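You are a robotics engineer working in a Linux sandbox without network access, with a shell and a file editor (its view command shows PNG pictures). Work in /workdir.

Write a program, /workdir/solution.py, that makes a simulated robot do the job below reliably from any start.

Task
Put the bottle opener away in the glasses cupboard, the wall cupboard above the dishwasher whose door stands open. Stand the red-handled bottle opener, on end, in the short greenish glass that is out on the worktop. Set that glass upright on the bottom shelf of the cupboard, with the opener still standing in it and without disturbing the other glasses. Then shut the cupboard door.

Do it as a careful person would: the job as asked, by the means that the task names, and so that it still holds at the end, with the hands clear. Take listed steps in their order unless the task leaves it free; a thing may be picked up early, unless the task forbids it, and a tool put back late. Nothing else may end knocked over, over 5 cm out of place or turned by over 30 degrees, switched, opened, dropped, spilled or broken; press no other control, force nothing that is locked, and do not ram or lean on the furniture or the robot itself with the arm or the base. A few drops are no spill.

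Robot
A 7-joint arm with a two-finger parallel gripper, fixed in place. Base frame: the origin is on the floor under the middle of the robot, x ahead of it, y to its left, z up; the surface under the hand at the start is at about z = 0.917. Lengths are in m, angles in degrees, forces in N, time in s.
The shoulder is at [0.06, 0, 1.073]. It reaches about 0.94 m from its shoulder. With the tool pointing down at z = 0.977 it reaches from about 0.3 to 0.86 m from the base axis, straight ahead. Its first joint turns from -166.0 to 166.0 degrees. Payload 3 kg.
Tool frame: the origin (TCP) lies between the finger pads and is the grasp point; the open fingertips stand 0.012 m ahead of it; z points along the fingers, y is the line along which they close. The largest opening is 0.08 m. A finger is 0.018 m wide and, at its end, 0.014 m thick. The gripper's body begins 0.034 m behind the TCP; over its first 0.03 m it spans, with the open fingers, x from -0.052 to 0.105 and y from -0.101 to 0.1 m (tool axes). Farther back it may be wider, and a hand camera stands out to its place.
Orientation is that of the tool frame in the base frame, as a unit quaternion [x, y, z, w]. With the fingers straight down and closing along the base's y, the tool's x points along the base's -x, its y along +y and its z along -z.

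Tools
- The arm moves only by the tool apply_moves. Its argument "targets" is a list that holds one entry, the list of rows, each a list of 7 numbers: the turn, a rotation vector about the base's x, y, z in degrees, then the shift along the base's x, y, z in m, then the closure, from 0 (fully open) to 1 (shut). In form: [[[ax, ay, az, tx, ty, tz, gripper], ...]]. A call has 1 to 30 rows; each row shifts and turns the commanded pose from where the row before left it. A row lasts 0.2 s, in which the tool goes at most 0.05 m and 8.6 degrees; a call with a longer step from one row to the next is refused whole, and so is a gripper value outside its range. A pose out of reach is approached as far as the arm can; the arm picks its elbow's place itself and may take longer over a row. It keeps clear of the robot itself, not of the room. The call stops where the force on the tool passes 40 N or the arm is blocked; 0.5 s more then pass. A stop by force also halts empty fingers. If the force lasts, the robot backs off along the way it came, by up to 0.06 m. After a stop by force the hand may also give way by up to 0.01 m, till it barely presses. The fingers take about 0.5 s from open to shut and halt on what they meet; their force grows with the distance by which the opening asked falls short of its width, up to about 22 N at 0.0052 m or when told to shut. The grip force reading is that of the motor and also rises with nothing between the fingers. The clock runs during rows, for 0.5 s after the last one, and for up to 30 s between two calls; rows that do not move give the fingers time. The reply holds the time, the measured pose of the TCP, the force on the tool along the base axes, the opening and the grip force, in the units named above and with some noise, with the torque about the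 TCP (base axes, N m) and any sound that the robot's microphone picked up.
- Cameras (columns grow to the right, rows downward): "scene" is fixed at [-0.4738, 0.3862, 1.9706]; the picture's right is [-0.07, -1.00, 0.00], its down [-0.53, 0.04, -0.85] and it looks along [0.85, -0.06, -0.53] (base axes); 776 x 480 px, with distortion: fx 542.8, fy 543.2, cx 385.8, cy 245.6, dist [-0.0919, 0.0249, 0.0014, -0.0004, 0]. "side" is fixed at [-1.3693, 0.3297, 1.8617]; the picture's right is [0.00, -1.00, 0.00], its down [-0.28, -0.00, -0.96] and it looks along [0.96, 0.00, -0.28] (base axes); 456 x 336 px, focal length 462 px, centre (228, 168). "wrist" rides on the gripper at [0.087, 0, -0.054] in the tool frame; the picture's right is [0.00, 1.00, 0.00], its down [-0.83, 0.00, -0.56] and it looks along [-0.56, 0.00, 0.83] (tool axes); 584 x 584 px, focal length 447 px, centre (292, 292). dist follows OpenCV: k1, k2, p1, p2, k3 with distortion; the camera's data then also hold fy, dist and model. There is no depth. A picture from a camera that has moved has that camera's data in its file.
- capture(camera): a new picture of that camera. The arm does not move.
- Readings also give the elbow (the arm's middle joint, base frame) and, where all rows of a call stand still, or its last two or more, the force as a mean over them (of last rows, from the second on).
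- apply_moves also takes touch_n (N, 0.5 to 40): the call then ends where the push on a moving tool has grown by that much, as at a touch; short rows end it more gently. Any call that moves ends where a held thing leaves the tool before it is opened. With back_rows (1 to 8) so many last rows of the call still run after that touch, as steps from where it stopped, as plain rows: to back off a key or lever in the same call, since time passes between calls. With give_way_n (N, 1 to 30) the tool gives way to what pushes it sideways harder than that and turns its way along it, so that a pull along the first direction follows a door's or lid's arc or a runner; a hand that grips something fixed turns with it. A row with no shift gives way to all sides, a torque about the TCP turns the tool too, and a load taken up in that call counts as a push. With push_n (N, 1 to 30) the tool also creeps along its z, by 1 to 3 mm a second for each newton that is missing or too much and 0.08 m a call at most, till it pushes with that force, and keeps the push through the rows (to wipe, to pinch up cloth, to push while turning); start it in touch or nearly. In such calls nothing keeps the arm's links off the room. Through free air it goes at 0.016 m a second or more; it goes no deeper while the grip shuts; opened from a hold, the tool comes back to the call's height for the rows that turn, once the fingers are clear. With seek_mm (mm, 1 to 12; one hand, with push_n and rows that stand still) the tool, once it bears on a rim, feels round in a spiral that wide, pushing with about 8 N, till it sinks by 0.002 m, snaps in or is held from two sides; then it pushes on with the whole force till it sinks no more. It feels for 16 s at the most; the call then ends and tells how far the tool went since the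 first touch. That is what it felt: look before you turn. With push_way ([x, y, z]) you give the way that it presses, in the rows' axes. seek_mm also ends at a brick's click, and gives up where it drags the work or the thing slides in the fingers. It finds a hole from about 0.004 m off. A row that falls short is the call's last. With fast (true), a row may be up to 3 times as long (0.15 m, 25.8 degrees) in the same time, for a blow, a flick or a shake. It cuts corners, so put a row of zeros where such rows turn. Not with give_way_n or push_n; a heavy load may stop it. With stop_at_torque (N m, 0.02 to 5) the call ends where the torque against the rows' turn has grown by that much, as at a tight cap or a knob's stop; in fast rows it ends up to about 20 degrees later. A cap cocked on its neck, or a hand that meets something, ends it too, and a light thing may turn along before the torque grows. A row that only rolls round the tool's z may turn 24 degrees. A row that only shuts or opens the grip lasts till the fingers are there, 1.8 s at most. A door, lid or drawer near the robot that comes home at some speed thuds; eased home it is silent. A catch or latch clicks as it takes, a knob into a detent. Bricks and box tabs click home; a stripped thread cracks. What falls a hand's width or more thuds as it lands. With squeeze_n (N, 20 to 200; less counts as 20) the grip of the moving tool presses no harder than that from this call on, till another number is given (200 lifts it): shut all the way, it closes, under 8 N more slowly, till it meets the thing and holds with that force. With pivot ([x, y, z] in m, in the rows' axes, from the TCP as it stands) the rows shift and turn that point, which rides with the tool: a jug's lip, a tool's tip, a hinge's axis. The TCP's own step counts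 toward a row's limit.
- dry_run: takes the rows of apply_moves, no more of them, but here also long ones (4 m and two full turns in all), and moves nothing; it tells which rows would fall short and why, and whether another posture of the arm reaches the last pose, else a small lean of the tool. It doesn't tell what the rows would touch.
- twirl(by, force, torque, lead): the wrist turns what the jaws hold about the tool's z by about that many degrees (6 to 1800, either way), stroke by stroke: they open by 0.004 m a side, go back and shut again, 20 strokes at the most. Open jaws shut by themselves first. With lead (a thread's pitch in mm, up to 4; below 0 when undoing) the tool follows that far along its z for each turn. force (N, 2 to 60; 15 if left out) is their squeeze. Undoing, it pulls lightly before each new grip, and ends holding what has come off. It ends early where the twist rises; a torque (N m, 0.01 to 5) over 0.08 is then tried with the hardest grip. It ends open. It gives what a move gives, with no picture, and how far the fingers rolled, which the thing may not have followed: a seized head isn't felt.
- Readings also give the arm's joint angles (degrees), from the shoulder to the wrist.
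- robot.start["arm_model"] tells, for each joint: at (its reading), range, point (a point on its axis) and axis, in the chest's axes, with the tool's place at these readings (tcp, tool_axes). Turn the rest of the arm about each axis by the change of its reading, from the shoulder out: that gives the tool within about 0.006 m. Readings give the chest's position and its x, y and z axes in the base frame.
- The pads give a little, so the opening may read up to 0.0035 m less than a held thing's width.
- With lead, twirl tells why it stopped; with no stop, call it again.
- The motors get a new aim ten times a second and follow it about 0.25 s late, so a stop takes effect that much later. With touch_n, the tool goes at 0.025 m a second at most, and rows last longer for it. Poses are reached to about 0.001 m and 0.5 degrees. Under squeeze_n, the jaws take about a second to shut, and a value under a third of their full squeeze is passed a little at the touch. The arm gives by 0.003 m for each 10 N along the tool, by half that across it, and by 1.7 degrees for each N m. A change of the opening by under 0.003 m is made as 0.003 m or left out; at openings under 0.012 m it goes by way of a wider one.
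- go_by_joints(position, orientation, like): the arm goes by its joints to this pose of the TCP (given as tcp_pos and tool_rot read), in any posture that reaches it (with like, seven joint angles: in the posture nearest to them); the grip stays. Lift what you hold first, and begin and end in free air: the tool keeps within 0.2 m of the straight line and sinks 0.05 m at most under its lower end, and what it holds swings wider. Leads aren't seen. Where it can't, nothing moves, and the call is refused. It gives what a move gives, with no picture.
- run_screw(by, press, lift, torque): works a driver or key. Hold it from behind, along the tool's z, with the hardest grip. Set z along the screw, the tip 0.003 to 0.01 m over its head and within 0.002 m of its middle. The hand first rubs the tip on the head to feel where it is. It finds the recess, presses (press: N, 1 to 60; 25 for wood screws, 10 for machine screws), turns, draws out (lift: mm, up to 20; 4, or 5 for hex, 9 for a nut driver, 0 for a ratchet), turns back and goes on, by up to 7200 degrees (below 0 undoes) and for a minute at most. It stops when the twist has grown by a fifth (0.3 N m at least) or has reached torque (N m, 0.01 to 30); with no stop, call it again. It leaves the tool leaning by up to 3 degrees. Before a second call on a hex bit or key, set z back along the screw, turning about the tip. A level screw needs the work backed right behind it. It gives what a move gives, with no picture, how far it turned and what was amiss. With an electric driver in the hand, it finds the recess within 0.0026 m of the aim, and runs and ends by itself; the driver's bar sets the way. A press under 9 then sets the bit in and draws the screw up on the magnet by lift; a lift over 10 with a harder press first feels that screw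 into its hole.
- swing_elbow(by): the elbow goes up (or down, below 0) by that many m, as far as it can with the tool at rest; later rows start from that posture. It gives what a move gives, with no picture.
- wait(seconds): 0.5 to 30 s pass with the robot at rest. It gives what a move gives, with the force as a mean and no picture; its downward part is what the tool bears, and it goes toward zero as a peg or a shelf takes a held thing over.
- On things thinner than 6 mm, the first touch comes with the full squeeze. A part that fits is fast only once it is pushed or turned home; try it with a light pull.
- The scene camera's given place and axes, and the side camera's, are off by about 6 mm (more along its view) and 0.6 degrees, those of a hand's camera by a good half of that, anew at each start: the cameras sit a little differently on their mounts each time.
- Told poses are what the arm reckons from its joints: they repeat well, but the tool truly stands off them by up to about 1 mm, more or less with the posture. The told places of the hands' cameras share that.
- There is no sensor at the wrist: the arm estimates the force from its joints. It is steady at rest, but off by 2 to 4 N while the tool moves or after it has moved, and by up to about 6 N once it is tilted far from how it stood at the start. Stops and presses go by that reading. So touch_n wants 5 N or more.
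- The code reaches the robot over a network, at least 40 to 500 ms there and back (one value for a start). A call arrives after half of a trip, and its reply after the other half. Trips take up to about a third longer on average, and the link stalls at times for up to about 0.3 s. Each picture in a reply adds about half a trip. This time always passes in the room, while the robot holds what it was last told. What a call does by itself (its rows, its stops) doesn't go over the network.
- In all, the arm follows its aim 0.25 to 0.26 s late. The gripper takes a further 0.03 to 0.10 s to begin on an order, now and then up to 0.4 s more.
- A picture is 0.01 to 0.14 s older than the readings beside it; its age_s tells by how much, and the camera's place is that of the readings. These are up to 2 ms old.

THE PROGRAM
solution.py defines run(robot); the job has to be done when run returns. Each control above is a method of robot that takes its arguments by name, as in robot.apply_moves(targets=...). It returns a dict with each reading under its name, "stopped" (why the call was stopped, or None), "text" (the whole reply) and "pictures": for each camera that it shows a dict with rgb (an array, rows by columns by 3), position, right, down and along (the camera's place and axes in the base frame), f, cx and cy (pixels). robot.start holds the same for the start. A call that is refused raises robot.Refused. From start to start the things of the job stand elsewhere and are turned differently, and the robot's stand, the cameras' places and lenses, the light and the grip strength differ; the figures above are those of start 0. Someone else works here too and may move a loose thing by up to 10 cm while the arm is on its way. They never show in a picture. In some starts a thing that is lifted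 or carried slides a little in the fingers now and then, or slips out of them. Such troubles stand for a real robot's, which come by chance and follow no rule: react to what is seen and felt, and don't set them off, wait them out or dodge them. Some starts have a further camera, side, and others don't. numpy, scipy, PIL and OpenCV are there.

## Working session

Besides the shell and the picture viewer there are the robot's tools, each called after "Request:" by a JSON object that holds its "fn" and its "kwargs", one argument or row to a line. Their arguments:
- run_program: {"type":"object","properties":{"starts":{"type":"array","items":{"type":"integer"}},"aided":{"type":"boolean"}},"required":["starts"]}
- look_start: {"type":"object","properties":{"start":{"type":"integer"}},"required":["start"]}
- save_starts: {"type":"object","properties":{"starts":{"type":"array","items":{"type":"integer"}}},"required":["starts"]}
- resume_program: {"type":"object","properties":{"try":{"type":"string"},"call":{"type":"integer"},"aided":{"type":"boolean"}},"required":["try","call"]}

Start 0 reads:
time: 0.0
tcp_pos: [0.556, -0.1315, 1.3062]
tool_rot: [0.0, 1.0, 0.0, 0.0]
force: [0.0, 0.0, 0.0]
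ft_torque: [0.0, 0.0, 0.0]
width: 0.08
finger_force: 0.1
joint angles: [-10.2, -5.8, -4.3, 90.5, -0.4, 95.3, -14.5]
elbow: [0.108, -0.0152, 1.396]
chest position: [-0.0, 0.0002, 1.0729]
chest axes: [[1.0, 0.0, 0.0], [0.0, 1.0, 0.0], [0.0, 0.0, 1.0]]
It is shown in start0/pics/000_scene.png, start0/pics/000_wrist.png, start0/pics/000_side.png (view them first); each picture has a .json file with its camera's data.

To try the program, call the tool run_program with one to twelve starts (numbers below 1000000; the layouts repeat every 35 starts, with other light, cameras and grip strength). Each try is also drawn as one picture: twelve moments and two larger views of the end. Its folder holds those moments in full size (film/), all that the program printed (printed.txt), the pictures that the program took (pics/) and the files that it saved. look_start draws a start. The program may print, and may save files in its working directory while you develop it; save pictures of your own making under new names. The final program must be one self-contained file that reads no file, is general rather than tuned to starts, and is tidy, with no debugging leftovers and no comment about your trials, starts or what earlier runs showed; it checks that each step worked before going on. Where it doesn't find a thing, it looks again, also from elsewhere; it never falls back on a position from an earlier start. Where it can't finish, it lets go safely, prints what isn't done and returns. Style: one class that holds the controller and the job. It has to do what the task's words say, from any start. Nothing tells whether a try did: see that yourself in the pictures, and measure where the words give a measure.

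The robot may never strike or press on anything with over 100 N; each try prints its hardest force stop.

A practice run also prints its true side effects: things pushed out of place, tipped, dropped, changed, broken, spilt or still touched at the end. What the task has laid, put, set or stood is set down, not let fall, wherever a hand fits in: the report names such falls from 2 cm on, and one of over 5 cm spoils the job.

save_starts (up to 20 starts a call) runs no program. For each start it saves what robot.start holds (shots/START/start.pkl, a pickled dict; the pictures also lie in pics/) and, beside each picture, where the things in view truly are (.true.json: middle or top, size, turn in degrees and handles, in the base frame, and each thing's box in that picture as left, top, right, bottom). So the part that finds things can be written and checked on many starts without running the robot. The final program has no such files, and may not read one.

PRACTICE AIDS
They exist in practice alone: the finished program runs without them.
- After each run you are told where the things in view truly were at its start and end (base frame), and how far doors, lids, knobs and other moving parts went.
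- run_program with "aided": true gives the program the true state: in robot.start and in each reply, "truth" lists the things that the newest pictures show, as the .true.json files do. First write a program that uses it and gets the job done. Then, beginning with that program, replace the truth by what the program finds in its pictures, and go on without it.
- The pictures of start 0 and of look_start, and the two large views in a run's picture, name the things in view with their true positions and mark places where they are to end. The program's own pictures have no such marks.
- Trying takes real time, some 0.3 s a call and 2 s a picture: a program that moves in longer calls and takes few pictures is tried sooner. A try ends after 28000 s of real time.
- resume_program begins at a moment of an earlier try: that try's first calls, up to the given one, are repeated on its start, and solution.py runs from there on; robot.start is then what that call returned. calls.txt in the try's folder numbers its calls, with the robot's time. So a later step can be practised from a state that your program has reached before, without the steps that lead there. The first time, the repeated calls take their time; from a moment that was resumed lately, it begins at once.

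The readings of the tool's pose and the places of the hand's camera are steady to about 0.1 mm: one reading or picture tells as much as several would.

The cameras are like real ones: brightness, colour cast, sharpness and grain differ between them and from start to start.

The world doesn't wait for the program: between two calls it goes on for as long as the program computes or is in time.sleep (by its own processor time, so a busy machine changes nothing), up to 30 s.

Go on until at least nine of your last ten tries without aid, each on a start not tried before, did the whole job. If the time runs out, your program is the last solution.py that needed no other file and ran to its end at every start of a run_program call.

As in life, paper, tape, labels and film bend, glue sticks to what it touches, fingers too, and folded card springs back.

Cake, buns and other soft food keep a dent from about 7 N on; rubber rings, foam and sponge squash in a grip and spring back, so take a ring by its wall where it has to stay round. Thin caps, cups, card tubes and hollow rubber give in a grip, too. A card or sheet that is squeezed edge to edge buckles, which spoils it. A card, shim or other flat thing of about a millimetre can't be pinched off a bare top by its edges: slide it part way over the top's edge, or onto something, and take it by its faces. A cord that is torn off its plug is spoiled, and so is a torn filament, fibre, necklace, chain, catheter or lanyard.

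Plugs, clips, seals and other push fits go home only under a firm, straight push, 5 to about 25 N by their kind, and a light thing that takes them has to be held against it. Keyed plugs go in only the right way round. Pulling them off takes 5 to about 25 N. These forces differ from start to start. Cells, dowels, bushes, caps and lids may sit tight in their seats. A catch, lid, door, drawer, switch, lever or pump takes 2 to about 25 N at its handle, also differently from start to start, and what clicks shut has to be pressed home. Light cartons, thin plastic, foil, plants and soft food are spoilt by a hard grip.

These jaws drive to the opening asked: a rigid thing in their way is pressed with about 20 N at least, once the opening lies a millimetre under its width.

```bash
cd /workdir; ls -laR . | head -50; cat start0/pics/*.json; nproc; free -g; python3 -V; pip list 2>/dev/null
```

```text
.:
total 16
drwxr-xr-x  4 agent agent 4096 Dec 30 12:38 .
drwxr-xr-x 22 root  root  4096 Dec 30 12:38 ..
drwxr-xr-x  2 agent agent 4096 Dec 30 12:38 pics
drwxr-xr-x  3 agent agent 4096 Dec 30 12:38 start0

./pics:
total 8
drwxr-xr-x 2 agent agent 4096 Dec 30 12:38 .
drwxr-xr-x 4 agent agent 4096 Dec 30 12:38 ..

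./start0:
total 12
drwxr-xr-x 3 agent agent 4096 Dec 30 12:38 .
drwxr-xr-x 4 agent agent 4096 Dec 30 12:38 ..
drwxr-xr-x 2 agent agent 4096 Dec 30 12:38 pics

./start0/pics:
total 1212
drwxr-xr-x 2 agent agent   4096 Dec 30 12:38 .
drwxr-xr-x 3 agent agent   4096 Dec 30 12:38 ..
-rw-r--r-- 1 agent agent    279 Jan  1  1970 000_scene.json
-rw-r--r-- 1 agent agent 600441 Jan  1  1970 000_scene.png
-rw-r--r-- 1 agent agent    193 Jan  1  1970 000_side.json
-rw-r--r-- 1 agent agent 272849 Jan  1  1970 000_side.png
-rw-r--r-- 1 agent agent    197 Jan  1  1970 000_wrist.json
-rw-r--r-- 1 agent agent 342481 Jan  1  1970 000_wrist.png
{"position": [-0.4738, 0.3862, 1.9706], "right": [-0.0685, -0.9977, 0.0], "down": [-0.5282, 0.0363, -0.8484], "along": [0.8464, -0.0581, -0.5294], "f": 542.8, "cx": 385.8, "cy": 245.6, "fy": 543.2, "dist": [-0.0919, 0.0249, 0.0014, -0.0004, 0], "model": "radial", "age_s": 0.075}{"position": [-1.3693, 0.3297, 1.8617], "right": [0.0037, -1.0, 0.0], "down": [-0.2764, -0.001, -0.961], "along": [0.961, 0.0035, -0.2764], "f": 461.6, "cx": 228.0, "cy": 168.0, "age_s": 0.102}{"position": [0.4689, -0.1311, 1.359], "right": [-0.0004, 1.0, -0.0004], "down": [0.8268, 0.0005, 0.5624], "along": [0.5624, -0.0002, -0.8268], "f": 447.1, "cx": 292.0, "cy": 292.0, "age_s": 0.034}2
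               total        used        free      shared  buff/cache   available
Mem:               3           0           3           0           0           3
Swap:              0           0           0
Python 3.13.15
```

View /workdir/start0/pics/000_scene.png

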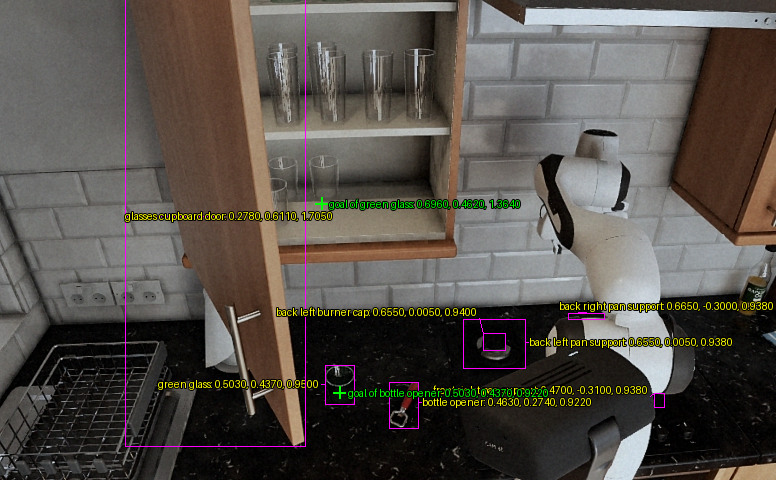

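View /workdir/start0/pics/000_wrist.png

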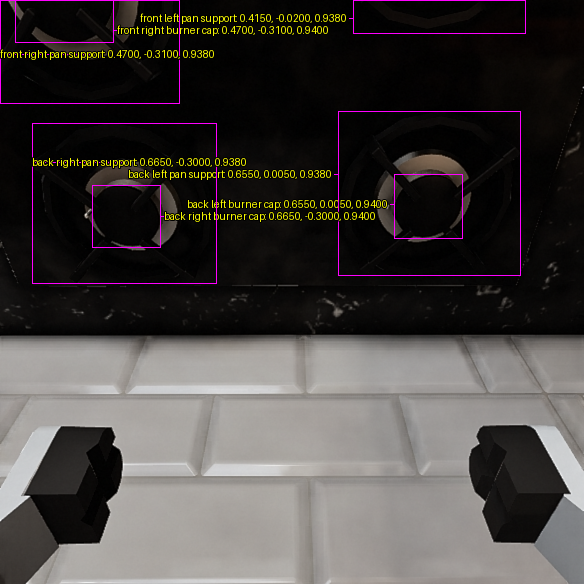

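View /workdir/start0/pics/000_side.png

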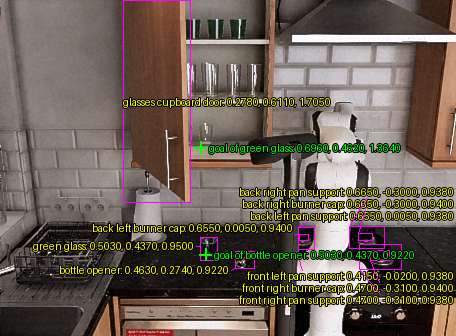

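Request:
{"fn": "save_starts", "kwargs": {
  "starts": [0,1,2,3,4,5,6,7,8,9,10,11,12,13,14,15,16,17,18,19]
}}

```text
shots/0: start.pkl, pics/000_scene.true.json, pics/000_wrist.true.json, pics/000_side.true.json
shots/1: start.pkl, pics/000_scene.true.json, pics/000_wrist.true.json
shots/2: start.pkl, pics/000_scene.true.json, pics/000_wrist.true.json, pics/000_side.true.json
shots/3: start.pkl, pics/000_scene.true.json, pics/000_wrist.true.json, pics/000_side.true.json
shots/4: start.pkl, pics/000_scene.true.json, pics/000_wrist.true.json, pics/000_side.true.json
shots/5: start.pkl, pics/000_scene.true.json, pics/000_wrist.true.json, pics/000_side.true.json
shots/6: start.pkl, pics/000_scene.true.json, pics/000_wrist.true.json, pics/000_side.true.json
shots/7: start.pkl, pics/000_scene.true.json, pics/000_wrist.true.json, pics/000_side.true.json
shots/8: start.pkl, pics/000_scene.true.json, pics/000_wrist.true.json, pics/000_side.true.json
shots/9: start.pkl, pics/000_scene.true.json, pics/000_wrist.true.json, pics/000_side.true.json
shots/10: start.pkl, pics/000_scene.true.json, pics/000_wrist.true.json, pics/000_side.true.json
shots/11: start.pkl, pics/000_scene.true.json, pics/000_wrist.true.json, pics/000_side.true.json
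shots/12: start.pkl, pics/000_scene.true.json, pics/000_wrist.true.json, pics/000_side.true.json
shots/13: start.pkl, pics/000_scene.true.json, pics/000_wrist.true.json, pics/000_side.true.json
shots/14: start.pkl, pics/000_scene.true.json, pics/000_wrist.true.json, pics/000_side.true.json
shots/15: start.pkl, pics/000_scene.true.json, pics/000_wrist.true.json, pics/000_side.true.json
shots/16: start.pkl, pics/000_scene.true.json, pics/000_wrist.true.json, pics/000_side.true.json
shots/17: start.pkl, pics/000_scene.true.json, pics/000_wrist.true.json, pics/000_side.true.json
shots/18: start.pkl, pics/000_scene.true.json, pics/000_wrist.true.json, pics/000_side.true.json
shots/19: start.pkl, pics/000_scene.true.json, pics/000_wrist.true.json, pics/000_side.true.json
```

```bash
cd /workdir; ls -R shots | head -40; for f in shots/0/pics/*.true.json; do echo $f; cat $f; echo; done; python3 -c "
import pickle
d=pickle.load(open('shots/0/start.pkl','rb'))
for k,v in d.items():
    if k=='pictures':
        for c,p in v.items(): print(c,{a:(b if a!='rgb' else b.shape) for a,b in p.items()})
    else: print(k,':',v)
"
```

```text
shots:
0
1
10
11
12
13
14
15
16
17
18
19
2
3
4
5
6
7
8
9

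shots/0:
pics
start.pkl

shots/0/pics:
000_scene.json
000_scene.png
000_scene.true.json
000_side.json
000_side.png
000_side.true.json
000_wrist.json
000_wrist.png
000_wrist.true.json

shots/1:
pics
start.pkl
shots/0/pics/000_scene.true.json
{"time_s": 0.0, "things": [{"name": "bottle opener", "centre": [0.463, 0.274, 0.922], "size": [0.14, 0.041, 0.023], "yaw": 153.0, "tilt": 0, "foot_top_z": [0.91, 0.933], "handles": [[0.491, 0.26, 0.921]], "box": [389, 382, 418, 428]}, {"name": "green glass", "centre": [0.503, 0.437, 0.95], "size": [0.072, 0.07, 0.08], "yaw": 8.0, "tilt": 0, "foot_top_z": [0.91, 0.99], "box": [325, 365, 354, 404]}, {"name": "glasses cupboard bottom shelf", "top": [0.696, 0.462, 1.364], "size": [0.55, 0.243], "yaw": -90.0}, {"name": "glasses cupboard door", "centre": [0.278, 0.611, 1.705], "handles": [[0.048, 0.537, 1.48]], "moves": "turns", "axis": [0.0, 0.0, -1.0], "pivot": [0.533, 0.753, 1.347], "now": 62.0, "shut_open": [0.0, 105.0], "box": [125, -12, 305, 446]}, {"name": "back left burner cap", "centre": [0.655, 0.005, 0.94], "size": [0.066, 0.066, 0.008], "yaw": -90.0, "tilt": 0, "foot_top_z": [0.936, 0.944], "box": [483, 333, 505, 350]}, {"name": "back left pan support", "centre": [0.655, 0.005, 0.938], "size": [0.183, 0.183, 0.047], "yaw": -90.0, "tilt": 0, "foot_top_z": [0.915, 0.962], "box": [463, 319, 525, 368]}, {"name": "front left pan support", "centre": [0.415, -0.02, 0.938], "size": [0.183, 0.183, 0.047], "yaw": -90.0, "tilt": 0, "foot_top_z": [0.915, 0.962]}, {"name": "front right burner cap", "centre": [0.47, -0.31, 0.94], "size": [0.078, 0.078, 0.008], "yaw": -90.0, "tilt": 0, "foot_top_z": [0.936, 0.944]}, {"name": "back right burner cap", "centre": [0.665, -0.3, 0.94], "size": [0.066, 0.066, 0.008], "yaw": -90.0, "tilt": 0, "foot_top_z":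 [0.936, 0.944]}, {"name": "front right pan support", "centre": [0.47, -0.31, 0.938], "size": [0.183, 0.183, 0.047], "yaw": -90.0, "tilt": 0, "foot_top_z": [0.915, 0.962], "box": [654, 393, 664, 407]}, {"name": "back right pan support", "centre": [0.665, -0.3, 0.938], "size": [0.183, 0.183, 0.047], "yaw": -90.0, "tilt": 0, "foot_top_z": [0.915, 0.962], "box": [568, 313, 604, 319]}]}
shots/0/pics/000_side.true.json
{"time_s": 0.0, "things": [{"name": "bottle opener", "centre": [0.463, 0.274, 0.922], "size": [0.14, 0.041, 0.023], "yaw": 153.0, "tilt": 0, "foot_top_z": [0.91, 0.933], "handles": [[0.491, 0.26, 0.921]], "box": [235, 251, 254, 268]}, {"name": "green glass", "centre": [0.503, 0.437, 0.95], "size": [0.072, 0.07, 0.08], "yaw": 8.0, "tilt": 0, "foot_top_z": [0.91, 0.99], "box": [200, 237, 217, 260]}, {"name": "glasses cupboard bottom shelf", "top": [0.696, 0.462, 1.364], "size": [0.55, 0.243], "yaw": -90.0}, {"name": "glasses cupboard door", "centre": [0.278, 0.611, 1.705], "handles": [[0.048, 0.537, 1.48]], "moves": "turns", "axis": [0.0, 0.0, -1.0], "pivot": [0.533, 0.753, 1.347], "now": 62.0, "shut_open": [0.0, 105.0], "box": [123, 0, 190, 202]}, {"name": "back left burner cap", "centre": [0.655, 0.005, 0.94], "size": [0.066, 0.066, 0.008], "yaw": -90.0, "tilt": 0, "foot_top_z": [0.936, 0.944], "box": [299, 234, 308, 240]}, {"name": "back left pan support", "centre": [0.655, 0.005, 0.938], "size": [0.183, 0.183, 0.047], "yaw": -90.0, "tilt": 0, "foot_top_z": [0.915, 0.962], "box": [298, 227, 314, 249]}, {"name": "front left pan support", "centre": [0.415, -0.02, 0.938], "size": [0.183, 0.183, 0.047], "yaw": -90.0, "tilt": 0, "foot_top_z": [0.915, 0.962], "box": [298, 249, 306, 257]}, {"name": "front right burner cap", "centre": [0.47, -0.31, 0.94], "size": [0.078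, 0.078, 0.008], "yaw": -90.0, "tilt": 0, "foot_top_z": [0.936, 0.944], "box": [370, 250, 389, 260]}, {"name": "back right burner cap", "centre": [0.665, -0.3, 0.94], "size": [0.066, 0.066, 0.008], "yaw": -90.0, "tilt": 0, "foot_top_z": [0.936, 0.944], "box": [358, 233, 372, 240]}, {"name": "front right pan support", "centre": [0.47, -0.31, 0.938], "size": [0.183, 0.183, 0.047], "yaw": -90.0, "tilt": 0, "foot_top_z": [0.915, 0.962], "box": [359, 244, 401, 269]}, {"name": "back right pan support", "centre": [0.665, -0.3, 0.938], "size": [0.183, 0.183, 0.047], "yaw": -90.0, "tilt": 0, "foot_top_z": [0.915, 0.962], "box": [349, 226, 384, 248]}]}
shots/0/pics/000_wrist.true.json
{"time_s": 0.0, "things": [{"name": "bottle opener", "centre": [0.463, 0.274, 0.922], "size": [0.14, 0.041, 0.023], "yaw": 153.0, "tilt": 0, "foot_top_z": [0.91, 0.933], "handles": [[0.491, 0.26, 0.921]]}, {"name": "green glass", "centre": [0.503, 0.437, 0.95], "size": [0.072, 0.07, 0.08], "yaw": 8.0, "tilt": 0, "foot_top_z": [0.91, 0.99]}, {"name": "glasses cupboard bottom shelf", "top": [0.696, 0.462, 1.364], "size": [0.55, 0.243], "yaw": -90.0}, {"name": "glasses cupboard door", "centre": [0.278, 0.611, 1.705], "handles": [[0.048, 0.537, 1.48]], "moves": "turns", "axis": [0.0, 0.0, -1.0], "pivot": [0.533, 0.753, 1.347], "now": 62.0, "shut_open": [0.0, 105.0]}, {"name": "back left burner cap", "centre": [0.655, 0.005, 0.94], "size": [0.066, 0.066, 0.008], "yaw": -90.0, "tilt": 0, "foot_top_z": [0.936, 0.944], "box": [394, 174, 462, 238]}, {"name": "back left pan support", "centre": [0.655, 0.005, 0.938], "size": [0.183, 0.183, 0.047], "yaw": -90.0, "tilt": 0, "foot_top_z": [0.915, 0.962], "box": [338, 111, 520, 275]}, {"name": "front left pan support", "centre": [0.415, -0.02, 0.938], "size": [0.183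, 0.183, 0.047], "yaw": -90.0, "tilt": 0, "foot_top_z": [0.915, 0.962], "box": [353, 0, 525, 33]}, {"name": "front right burner cap", "centre": [0.47, -0.31, 0.94], "size": [0.078, 0.078, 0.008], "yaw": -90.0, "tilt": 0, "foot_top_z": [0.936, 0.944], "box": [15, 0, 113, 42]}, {"name": "back right burner cap", "centre": [0.665, -0.3, 0.94], "size": [0.066, 0.066, 0.008], "yaw": -90.0, "tilt": 0, "foot_top_z": [0.936, 0.944], "box": [92, 185, 160, 247]}, {"name": "front right pan support", "centre": [0.47, -0.31, 0.938], "size": [0.183, 0.183, 0.047], "yaw": -90.0, "tilt": 0, "foot_top_z": [0.915, 0.962], "box": [0, 0, 179, 103]}, {"name": "back right pan support", "centre": [0.665, -0.3, 0.938], "size": [0.183, 0.183, 0.047], "yaw": -90.0, "tilt": 0, "foot_top_z": [0.915, 0.962], "box": [32, 123, 216, 283]}]}
stopped : None
text : time: 0.0
tcp_pos: [0.556, -0.1315, 1.3062]
tool_rot: [0.0, 1.0, 0.0, 0.0]
force: [0.0, 0.0, 0.0]
ft_torque: [0.0, 0.0, 0.0]
width: 0.08
finger_force: 0.1
joint angles: [-10.2, -5.8, -4.3, 90.5, -0.4, 95.3, -14.5]
elbow: [0.108, -0.0152, 1.396]
chest position: [-0.0, 0.0002, 1.0729]
chest axes: [[1.0, 0.0, 0.0], [0.0, 1.0, 0.0], [0.0, 0.0, 1.0]]
time : 0.0
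tcp_pos : [0.556, -0.1315, 1.3062]
tool_rot : [0.0, 1.0, 0.0, 0.0]
force : [0.0, 0.0, 0.0]
ft_torque : [0.0, 0.0, 0.0]
width : 0.08
finger_force : 0.1
joint angles : [-10.2, -5.8, -4.3, 90.5, -0.4, 95.3, -14.5]
elbow : [0.108, -0.0152, 1.396]
chest position : [-0.0, 0.0002, 1.0729]
chest axes : [[1.0, 0.0, 0.0], [0.0, 1.0, 0.0], [0.0, 0.0, 1.0]]
scene {'position': array([-0.4738,  0.3862,  1.9706]), 'right': array([-0.0685, -0.9977,  0.    ]), 'down': array([-0.5282,  0.0363, -0.8484]), 'along': array([ 0.8464, -0.0581, -0.5294]), 'f': 542.8, 'cx': 385.8, 'cy': 245.6, 'fy': 543.2, 'dist': array([-0.0919,  0.0249,  0.0014, -0.0004,  0.    ]), 'model': 'radial', 'age_s': 0.075, 'rgb': (480, 776, 3)}
wrist {'position': array([ 0.4689, -0.1311,  1.359 ]), 'right': array([-4.e-04,  1.e+00, -4.e-04]), 'down': array([8.268e-01, 5.000e-04, 5.624e-01]), 'along': array([ 5.624e-01, -2.000e-04, -8.268e-01]), 'f': 447.1, 'cx': 292.0, 'cy': 292.0, 'age_s': 0.034, 'rgb': (584, 584, 3)}
side {'position': array([-1.3693,  0.3297,  1.8617]), 'right': array([ 0.0037, -1.    ,  0.    ]), 'down': array([-0.2764, -0.001 , -0.961 ]), 'along': array([ 0.961 ,  0.0035, -0.2764]), 'f': 461.6, 'cx': 228.0, 'cy': 168.0, 'age_s': 0.102, 'rgb': (336, 456, 3)}
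arm_model : {'at': [-10.18, -5.76, -4.3, 90.47, -0.44, 95.29, -14.5], 'range': [[-164.0, 164.0], [-99.0, 99.0], [-164.0, 164.0], [6.0, 174.0], [-164.0, 164.0], [-33.0, 179.0], [-209.0, 119.0]], 'point': [[0.06, 0.0, 0.0], [0.06, 0.0, 0.0], [0.0288, 0.0056, 0.3144], [0.1082, -0.0149, 0.3227], [0.4709, -0.1094, 0.4402], [0.4709, -0.1094, 0.4402], [0.5561, -0.1314, 0.3332]], 'axis': [[0.0, 0.0, 1.0], [0.1767, 0.9843, 0.0], [-0.0989, 0.0178, 0.9949], [0.2497, 0.9683, 0.0075], [0.964, -0.2493, 0.0921], [0.2504, 0.9682, -0.0001], [-0.0002, -0.0001, -1.0]], 'slides': [False, False, False, False, False, False, False], 'tcp': [0.5561, -0.1314, 0.2332], 'tool_axes': [[-1.0, 0.0, 0.0002], [0.0, 1.0, -0.0001], [-0.0002, -0.0001, -1.0]]}
```

Request:
{"fn": "save_starts", "kwargs": {
  "starts": [20,21,22,23,24,25,26,27,28,29,30,31,32,33,34,35,36,37,38,39]
}}

```text
shots/20: start.pkl, pics/000_scene.true.json, pics/000_wrist.true.json, pics/000_side.true.json
shots/21: start.pkl, pics/000_scene.true.json, pics/000_wrist.true.json, pics/000_side.true.json
shots/22: start.pkl, pics/000_scene.true.json, pics/000_wrist.true.json, pics/000_side.true.json
shots/23: start.pkl, pics/000_scene.true.json, pics/000_wrist.true.json, pics/000_side.true.json
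shots/24: start.pkl, pics/000_scene.true.json, pics/000_wrist.true.json, pics/000_side.true.json
shots/25: start.pkl, pics/000_scene.true.json, pics/000_wrist.true.json, pics/000_side.true.json
shots/26: start.pkl, pics/000_scene.true.json, pics/000_wrist.true.json, pics/000_side.true.json
shots/27: start.pkl, pics/000_scene.true.json, pics/000_wrist.true.json, pics/000_side.true.json
shots/28: start.pkl, pics/000_scene.true.json, pics/000_wrist.true.json, pics/000_side.true.json
shots/29: start.pkl, pics/000_scene.true.json, pics/000_wrist.true.json, pics/000_side.true.json
shots/30: start.pkl, pics/000_scene.true.json, pics/000_wrist.true.json, pics/000_side.true.json
shots/31: start.pkl, pics/000_scene.true.json, pics/000_wrist.true.json, pics/000_side.true.json
shots/32: start.pkl, pics/000_scene.true.json, pics/000_wrist.true.json, pics/000_side.true.json
shots/33: start.pkl, pics/000_scene.true.json, pics/000_wrist.true.json, pics/000_side.true.json
shots/34: start.pkl, pics/000_scene.true.json, pics/000_wrist.true.json, pics/000_side.true.json
shots/35: start.pkl, pics/000_scene.true.json, pics/000_wrist.true.json, pics/000_side.true.json
shots/36: start.pkl, pics/000_scene.true.json, pics/000_wrist.true.json, pics/000_side.true.json
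shots/37: start.pkl, pics/000_scene.true.json, pics/000_wrist.true.json, pics/000_side.true.json
shots/38: start.pkl, pics/000_scene.true.json, pics/000_wrist.true.json, pics/000_side.true.json
shots/39: start.pkl, pics/000_scene.true.json, pics/000_wrist.true.json, pics/000_side.true.json
```

```bash
cd /workdir; cat > summ.py <<'E'
import pickle,json,sys,os
import numpy as np
for s in sorted(map(int,os.listdir('shots'))):
    d=pickle.load(open(f'shots/{s}/start.pkl','rb'))
    t={x['name']:x for x in json.load(open(f'shots/{s}/pics/000_scene.true.json'))['things']}
    o=t.get('bottle opener',{});g=t.get('green glass',{});sh=t.get('glasses cupboard bottom shelf',{});dr=t.get('glasses cupboard door',{})
    print(s,'O',o.get('centre'),o.get('yaw'),o.get('size'),'G',g.get('centre'),g.get('size'),'S',sh.get('top'),sh.get('yaw'),'D',dr.get('pivot'),dr.get('now'),'tcp',d['tcp_pos'],d['chest position'], 'cam',d['pictures']['scene']['position'], 'side' in d['pictures'])
E
python3 summ.py
```

```text
0 O [0.463, 0.274, 0.922] 153.0 [0.14, 0.041, 0.023] G [0.503, 0.437, 0.95] [0.072, 0.07, 0.08] S [0.696, 0.462, 1.364] -90.0 D [0.533, 0.753, 1.347] 62.0 tcp [0.556, -0.1315, 1.3062] [-0.0, 0.0002, 1.0729] cam [-0.4738  0.3862  1.9706] True
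1 O [0.667, -0.366, 0.922] -45.0 [0.14, 0.041, 0.023] G [0.62, -0.091, 0.95] [0.072, 0.07, 0.08] S None None D [1.015, 0.12, 1.347] 62.0 tcp [0.5667, -0.0818, 1.3059] [0.0002, -0.0002, 1.073] cam [ 0.0552 -0.4996  1.9167] False
2 O [0.309, 0.117, 0.922] -32.0 [0.14, 0.041, 0.023] G [0.556, 0.469, 0.95] [0.072, 0.07, 0.08] S None None D [0.533, 0.653, 1.347] 62.0 tcp [0.4473, 0.0605, 1.3064] [-0.0001, -0.0001, 1.073] cam [-0.8019  0.726   2.0144] True
3 O [0.734, 0.015, 0.922] 42.0 [0.14, 0.041, 0.023] G [0.754, 0.367, 0.95] [0.072, 0.07, 0.08] S [0.946, 0.212, 1.364] -90.0 D [0.783, 0.503, 1.347] 62.0 tcp [0.56, 0.1153, 1.3061] [0.0001, -0.0001, 1.0729] cam [ 0.3248 -0.5217  2.0702] True
4 O [0.817, 0.093, 0.922] 149.0 [0.14, 0.041, 0.023] G [0.732, -0.063, 0.95] [0.072, 0.07, 0.08] S [0.96, -0.094, 1.364] -135.0 D [1.051, 0.226, 1.347] 62.0 tcp [0.5726, 0.0239, 1.3062] [-0.0001, -0.0001, 1.0731] cam [0.0463 0.8216 1.728 ] True
5 O [0.33, -0.093, 0.922] -70.0 [0.14, 0.041, 0.023] G [0.474, 0.047, 0.95] [0.072, 0.07, 0.08] S None None D [0.839, 0.085, 1.347] 62.0 tcp [0.5721, -0.0296, 1.3059] [-0.0001, -0.0001, 1.0728] cam [-0.1455  1.1042  1.8649] True
6 O [0.22, -0.612, 0.922] -81.0 [0.14, 0.041, 0.023] G [0.5, -0.628, 0.95] [0.072, 0.07, 0.08] S None None D [0.753, -0.533, 1.347] 62.0 tcp [0.5684, 0.0694, 1.3065] [-0.0002, -0.0, 1.0731] cam [ 1.3658 -0.1738  1.6722] True
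7 O [0.722, -0.014, 0.922] 22.0 [0.14, 0.041, 0.023] G [0.685, 0.29, 0.95] [0.072, 0.07, 0.08] S [1.046, 0.212, 1.364] -90.0 D [0.883, 0.503, 1.347] 62.0 tcp [0.5637, 0.0964, 1.307] [0.0, -0.0001, 1.073] cam [ 0.6126 -0.6089  2.011 ] True
8 O [0.639, -0.327, 0.922] 88.0 [0.14, 0.041, 0.023] G [0.703, -0.195, 0.95] [0.072, 0.07, 0.08] S None None D [0.909, 0.085, 1.347] 62.0 tcp [0.5594, -0.1187, 1.3063] [-0.0001, 0.0, 1.0731] cam [-0.0873 -0.6198  1.9194] True
9 O [0.552, -0.071, 0.922] 164.0 [0.14, 0.041, 0.023] G [0.584, 0.206, 0.95] [0.072, 0.07, 0.08] S [0.846, 0.212, 1.364] -90.0 D [0.683, 0.503, 1.347] 62.0 tcp [0.5601, 0.1155, 1.3063] [0.0, 0.0, 1.0731] cam [ 0.2781 -0.7001  1.903 ] True
10 O [0.643, -0.48, 0.922] 20.0 [0.14, 0.041, 0.023] G [0.692, -0.296, 0.95] [0.072, 0.07, 0.08] S [0.818, -0.377, 1.364] -135.0 D [0.909, -0.057, 1.347] 62.0 tcp [0.5268, -0.2137, 1.3062] [0.0, -0.0, 1.073] cam [-0.4736 -0.7745  2.0716] True
11 O [0.603, -0.408, 0.922] 158.0 [0.14, 0.041, 0.023] G [0.516, -0.223, 0.95] [0.072, 0.07, 0.08] S [0.818, -0.377, 1.364] -135.0 D [0.909, -0.057, 1.347] 62.0 tcp [0.5258, -0.216, 1.3063] [-0.0001, -0.0, 1.0731] cam [-0.1835 -0.4416  2.041 ] True
12 O [0.505, -0.098, 0.922] 125.0 [0.14, 0.041, 0.023] G [0.566, 0.078, 0.95] [0.072, 0.07, 0.08] S [0.796, 0.162, 1.364] -90.0 D [0.633, 0.453, 1.347] 62.0 tcp [0.5702, 0.056, 1.3057] [0.0002, 0.0001, 1.0731] cam [ 0.0865 -0.5196  2.1049] True
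13 O [0.551, 0.186, 0.922] -11.0 [0.14, 0.041, 0.023] G [0.624, 0.443, 0.95] [0.072, 0.07, 0.08] S None None D [0.633, 0.753, 1.347] 62.0 tcp [0.5692, 0.0638, 1.3059] [-0.0002, -0.0001, 1.0731] cam [-0.5711  0.5527  1.5763] True
14 O [0.66, -0.324, 0.922] 147.0 [0.14, 0.041, 0.023] G [0.783, -0.124, 0.95] [0.072, 0.07, 0.08] S None None D [0.909, 0.085, 1.347] 62.0 tcp [0.5655, -0.0866, 1.3059] [-0.0001, -0.0, 1.0728] cam [-0.2015 -0.6565  1.7269] True
15 O [0.502, -0.205, 0.922] 84.0 [0.14, 0.041, 0.023] G [0.653, 0.001, 0.95] [0.072, 0.07, 0.08] S None None D [0.909, 0.085, 1.347] 62.0 tcp [0.5707, -0.0499, 1.3065] [0.0, 0.0001, 1.0729] cam [-0.1457 -0.6281  1.853 ] True
16 O [0.4, -0.096, 0.922] -178.0 [0.14, 0.041, 0.023] G [0.694, 0.054, 0.95] [0.072, 0.07, 0.08] S None None D [0.839, 0.085, 1.347] 62.0 tcp [0.5729, -0.0093, 1.3062] [0.0, 0.0001, 1.0731] cam [0.0083 1.0261 2.1062] True
17 O [0.494, -0.273, 0.922] -123.0 [0.14, 0.041, 0.023] G [0.708, -0.289, 0.95] [0.072, 0.07, 0.08] S [0.748, -0.307, 1.364] -135.0 D [0.839, 0.014, 1.347] 62.0 tcp [0.3365, 0.043, 1.3061] [0.0001, -0.0001, 1.0729] cam [-0.6276 -0.6238  2.0247] True
18 O [0.675, -0.256, 0.922] -28.0 [0.14, 0.041, 0.023] G [0.457, -0.025, 0.95] [0.072, 0.07, 0.08] S None None D [0.909, 0.085, 1.347] 62.0 tcp [0.5666, -0.0811, 1.3063] [-0.0001, -0.0001, 1.0729] cam [-0.5672  1.9074  1.9371] True
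19 O [0.492, 0.327, 0.922] -151.0 [0.14, 0.041, 0.023] G [0.338, 0.499, 0.95] [0.072, 0.07, 0.08] S [0.696, 0.462, 1.364] -90.0 D [0.533, 0.753, 1.347] 62.0 tcp [0.5668, -0.0809, 1.3056] [0.0001, 0.0, 1.0729] cam [-0.3814  0.3215  2.0566] True
20 O [0.467, -0.241, 0.922] 15.0 [0.14, 0.041, 0.023] G [0.651, -0.272, 0.95] [0.072, 0.07, 0.08] S [0.818, -0.236, 1.364] -135.0 D [0.909, 0.085, 1.347] 62.0 tcp [0.443, 0.0837, 1.3063] [-0.0002, -0.0001, 1.073] cam [-0.1518 -0.4599  2.0063] True
21 O [0.684, -0.383, 0.922] 99.0 [0.14, 0.041, 0.023] G [0.879, -0.036, 0.95] [0.072, 0.07, 0.08] S None None D [0.98, 0.085, 1.347] 62.0 tcp [0.566, -0.0846, 1.3066] [-0.0, -0.0, 1.0732] cam [-0.1933 -0.6145  1.7105] True
22 O [0.578, -0.272, 0.922] 79.0 [0.14, 0.041, 0.023] G [0.581, 0.081, 0.95] [0.072, 0.07, 0.08] S None None D [0.909, 0.085, 1.347] 62.0 tcp [0.5719, -0.0378, 1.3061] [-0.0001, -0.0002, 1.073] cam [ 0.0294 -0.4414  2.145 ] True
23 O [0.39, -0.135, 0.922] -67.0 [0.14, 0.041, 0.023] G [0.796, -0.1, 0.95] [0.072, 0.07, 0.08] S None None D [0.909, 0.085, 1.347] 62.0 tcp [0.5699, -0.0573, 1.3063] [0.0002, 0.0, 1.073] cam [-0.1484 -0.5609  1.9155] True
24 O [0.455, 0.245, 0.922] -66.0 [0.14, 0.041, 0.023] G [0.696, 0.387, 0.95] [0.072, 0.07, 0.08] S None None D [0.633, 0.653, 1.347] 62.0 tcp [0.5727, 0.0214, 1.3061] [-0.0, -0.0, 1.0729] cam [0.1806 1.2854 1.6389] True
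25 O [0.207, -0.427, 0.922] -57.0 [0.14, 0.041, 0.023] G [0.537, -0.427, 0.95] [0.072, 0.07, 0.08] S [0.462, -0.696, 1.364] -180.0 D [0.753, -0.533, 1.347] 62.0 tcp [0.5573, 0.1271, 1.3059] [-0.0, -0.0001, 1.073] cam [0.3753 0.2897 2.1411] True
26 O [0.496, 0.079, 0.922] 179.0 [0.14, 0.041, 0.023] G [0.585, 0.173, 0.95] [0.072, 0.07, 0.08] S [0.846, 0.212, 1.364] -90.0 D [0.683, 0.503, 1.347] 62.0 tcp [0.5586, 0.1239, 1.3059] [-0.0, 0.0, 1.073] cam [ 0.1748 -0.4543  2.1143] True
27 O [0.601, 0.117, 0.922] -38.0 [0.14, 0.041, 0.023] G [0.719, 0.382, 0.95] [0.072, 0.07, 0.08] S [0.946, 0.212, 1.364] -90.0 D [0.783, 0.503, 1.347] 62.0 tcp [0.5602, -0.1164, 1.3056] [0.0001, -0.0001, 1.0729] cam [ 0.1402 -0.6383  1.8423] True
28 O [0.631, -0.183, 0.922] 109.0 [0.14, 0.041, 0.023] G [0.684, 0.011, 0.95] [0.072, 0.07, 0.08] S None None D [0.909, 0.085, 1.347] 62.0 tcp [0.5714, -0.0395, 1.3069] [0.0001, -0.0, 1.0729] cam [-0.0644  1.0196  2.0316] True
29 O [0.647, -0.319, 0.922] -57.0 [0.14, 0.041, 0.023] G [0.734, -0.127, 0.95] [0.072, 0.07, 0.08] S None None D [0.98, 0.156, 1.347] 62.0 tcp [0.5696, -0.0611, 1.3069] [0.0001, -0.0001, 1.0731] cam [0.1437 0.5875 2.097 ] True
30 O [0.509, -0.051, 0.922] -140.0 [0.14, 0.041, 0.023] G [0.689, -0.242, 0.95] [0.072, 0.07, 0.08] S None None D [0.909, 0.014, 1.347] 62.0 tcp [0.556, -0.1299, 1.3063] [-0.0001, 0.0, 1.073] cam [-0.4207 -0.7174  2.1384] True
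31 O [0.684, -0.39, 0.922] 112.0 [0.14, 0.041, 0.023] G [0.531, -0.173, 0.95] [0.072, 0.07, 0.08] S [0.818, -0.377, 1.364] -135.0 D [0.909, -0.057, 1.347] 62.0 tcp [0.535, -0.1943, 1.3065] [0.0002, 0.0, 1.0731] cam [-0.2432 -0.4855  1.9552] True
32 O [0.512, 0.177, 0.922] 59.0 [0.14, 0.041, 0.023] G [0.564, 0.465, 0.95] [0.072, 0.07, 0.08] S None None D [0.533, 0.653, 1.347] 62.0 tcp [0.4473, 0.0596, 1.3061] [-0.0, -0.0, 1.073] cam [-0.8173  0.5551  2.0741] True
33 O [0.492, 0.2, 0.922] -42.0 [0.14, 0.041, 0.023] G [0.543, 0.363, 0.95] [0.072, 0.07, 0.08] S None None D [0.633, 0.553, 1.347] 62.0 tcp [0.5733, -0.0086, 1.3062] [0.0001, -0.0, 1.0728] cam [-0.5422  0.5855  1.5375] True
34 O [0.704, 0.287, 0.922] 175.0 [0.14, 0.041, 0.023] G [0.732, 0.049, 0.95] [0.072, 0.07, 0.08] S [0.996, 0.262, 1.364] -90.0 D [0.833, 0.553, 1.347] 62.0 tcp [0.558, -0.1244, 1.3058] [-0.0001, -0.0001, 1.0729] cam [ 0.5191 -0.5947  2.0196] True
35 O [0.463, 0.274, 0.922] 153.0 [0.14, 0.041, 0.023] G [0.503, 0.437, 0.95] [0.072, 0.07, 0.08] S [0.696, 0.462, 1.364] -90.0 D [0.533, 0.753, 1.347] 62.0 tcp [0.5562, -0.1311, 1.3062] [0.0002, -0.0002, 1.0731] cam [-0.3248  0.4533  2.1134] True
36 O [0.667, -0.366, 0.922] -45.0 [0.14, 0.041, 0.023] G [0.62, -0.091, 0.95] [0.072, 0.07, 0.08] S [0.925, -0.2, 1.364] -135.0 D [1.015, 0.12, 1.347] 62.0 tcp [0.5666, -0.0809, 1.3064] [0.0001, 0.0001, 1.0729] cam [0.1556 0.6507 2.0056] True
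37 O [0.309, 0.117, 0.922] -32.0 [0.14, 0.041, 0.023] G [0.556, 0.469, 0.95] [0.072, 0.07, 0.08] S None None D [0.533, 0.653, 1.347] 62.0 tcp [0.4472, 0.06, 1.3063] [-0.0001, -0.0001, 1.0731] cam [-0.8251  0.6329  2.0266] True
38 O [0.734, 0.015, 0.922] 42.0 [0.14, 0.041, 0.023] G [0.754, 0.367, 0.95] [0.072, 0.07, 0.08] S [0.946, 0.212, 1.364] -90.0 D [0.783, 0.503, 1.347] 62.0 tcp [0.5599, 0.1158, 1.3062] [0.0, -0.0001, 1.073] cam [ 0.5374 -0.7091  1.8782] True
39 O [0.817, 0.093, 0.922] 149.0 [0.14, 0.041, 0.023] G [0.732, -0.063, 0.95] [0.072, 0.07, 0.08] S [0.96, -0.094, 1.364] -135.0 D [1.051, 0.226, 1.347] 62.0 tcp [0.5727, 0.0235, 1.3065] [-0.0001, 0.0, 1.0729] cam [0.1084 0.6118 2.0288] True
```

```bash
cd /workdir; mkdir -p v; cat > mont.py <<'E'
import pickle,sys
import numpy as np, cv2
def mont(ims,cols,name,scale=1):
    h=max(i.shape[0] for i in ims);w=max(i.shape[1] for i in ims)
    rows=(len(ims)+cols-1)//cols
    M=np.zeros((rows*h,cols*w,3),np.uint8)
    for k,i in enumerate(ims):
        M[k//cols*h:k//cols*h+i.shape[0],k%cols*w:k%cols*w+i.shape[1]]=i
    if scale!=1: M=cv2.resize(M,None,fx=scale,fy=scale,interpolation=cv2.INTER_AREA if scale<1 else cv2.INTER_CUBIC)
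    cv2.imwrite(name,M[...,::-1])
if __name__=='__main__':
    cam=sys.argv[1]; a,b=int(sys.argv[2]),int(sys.argv[3])
    ims=[]
    for s in range(a,b):
        d=pickle.load(open(f'shots/{s}/start.pkl','rb'))
        if cam not in d['pictures']: continue
        im=d['pictures'][cam]['rgb'].copy()
        cv2.putText(im,str(s),(5,25),0,0.9,(255,255,0),2)
        ims.append(im)
    mont(ims,3,f'v/{cam}_{a}.png',float(sys.argv[4]))
E
python3 mont.py scene 0 12 0.8;python3 mont.py scene 12 24 0.8; python3 mont.py scene 24 36 0.8; python3 mont.py side 0 13 1
```

```text
(no output)
```

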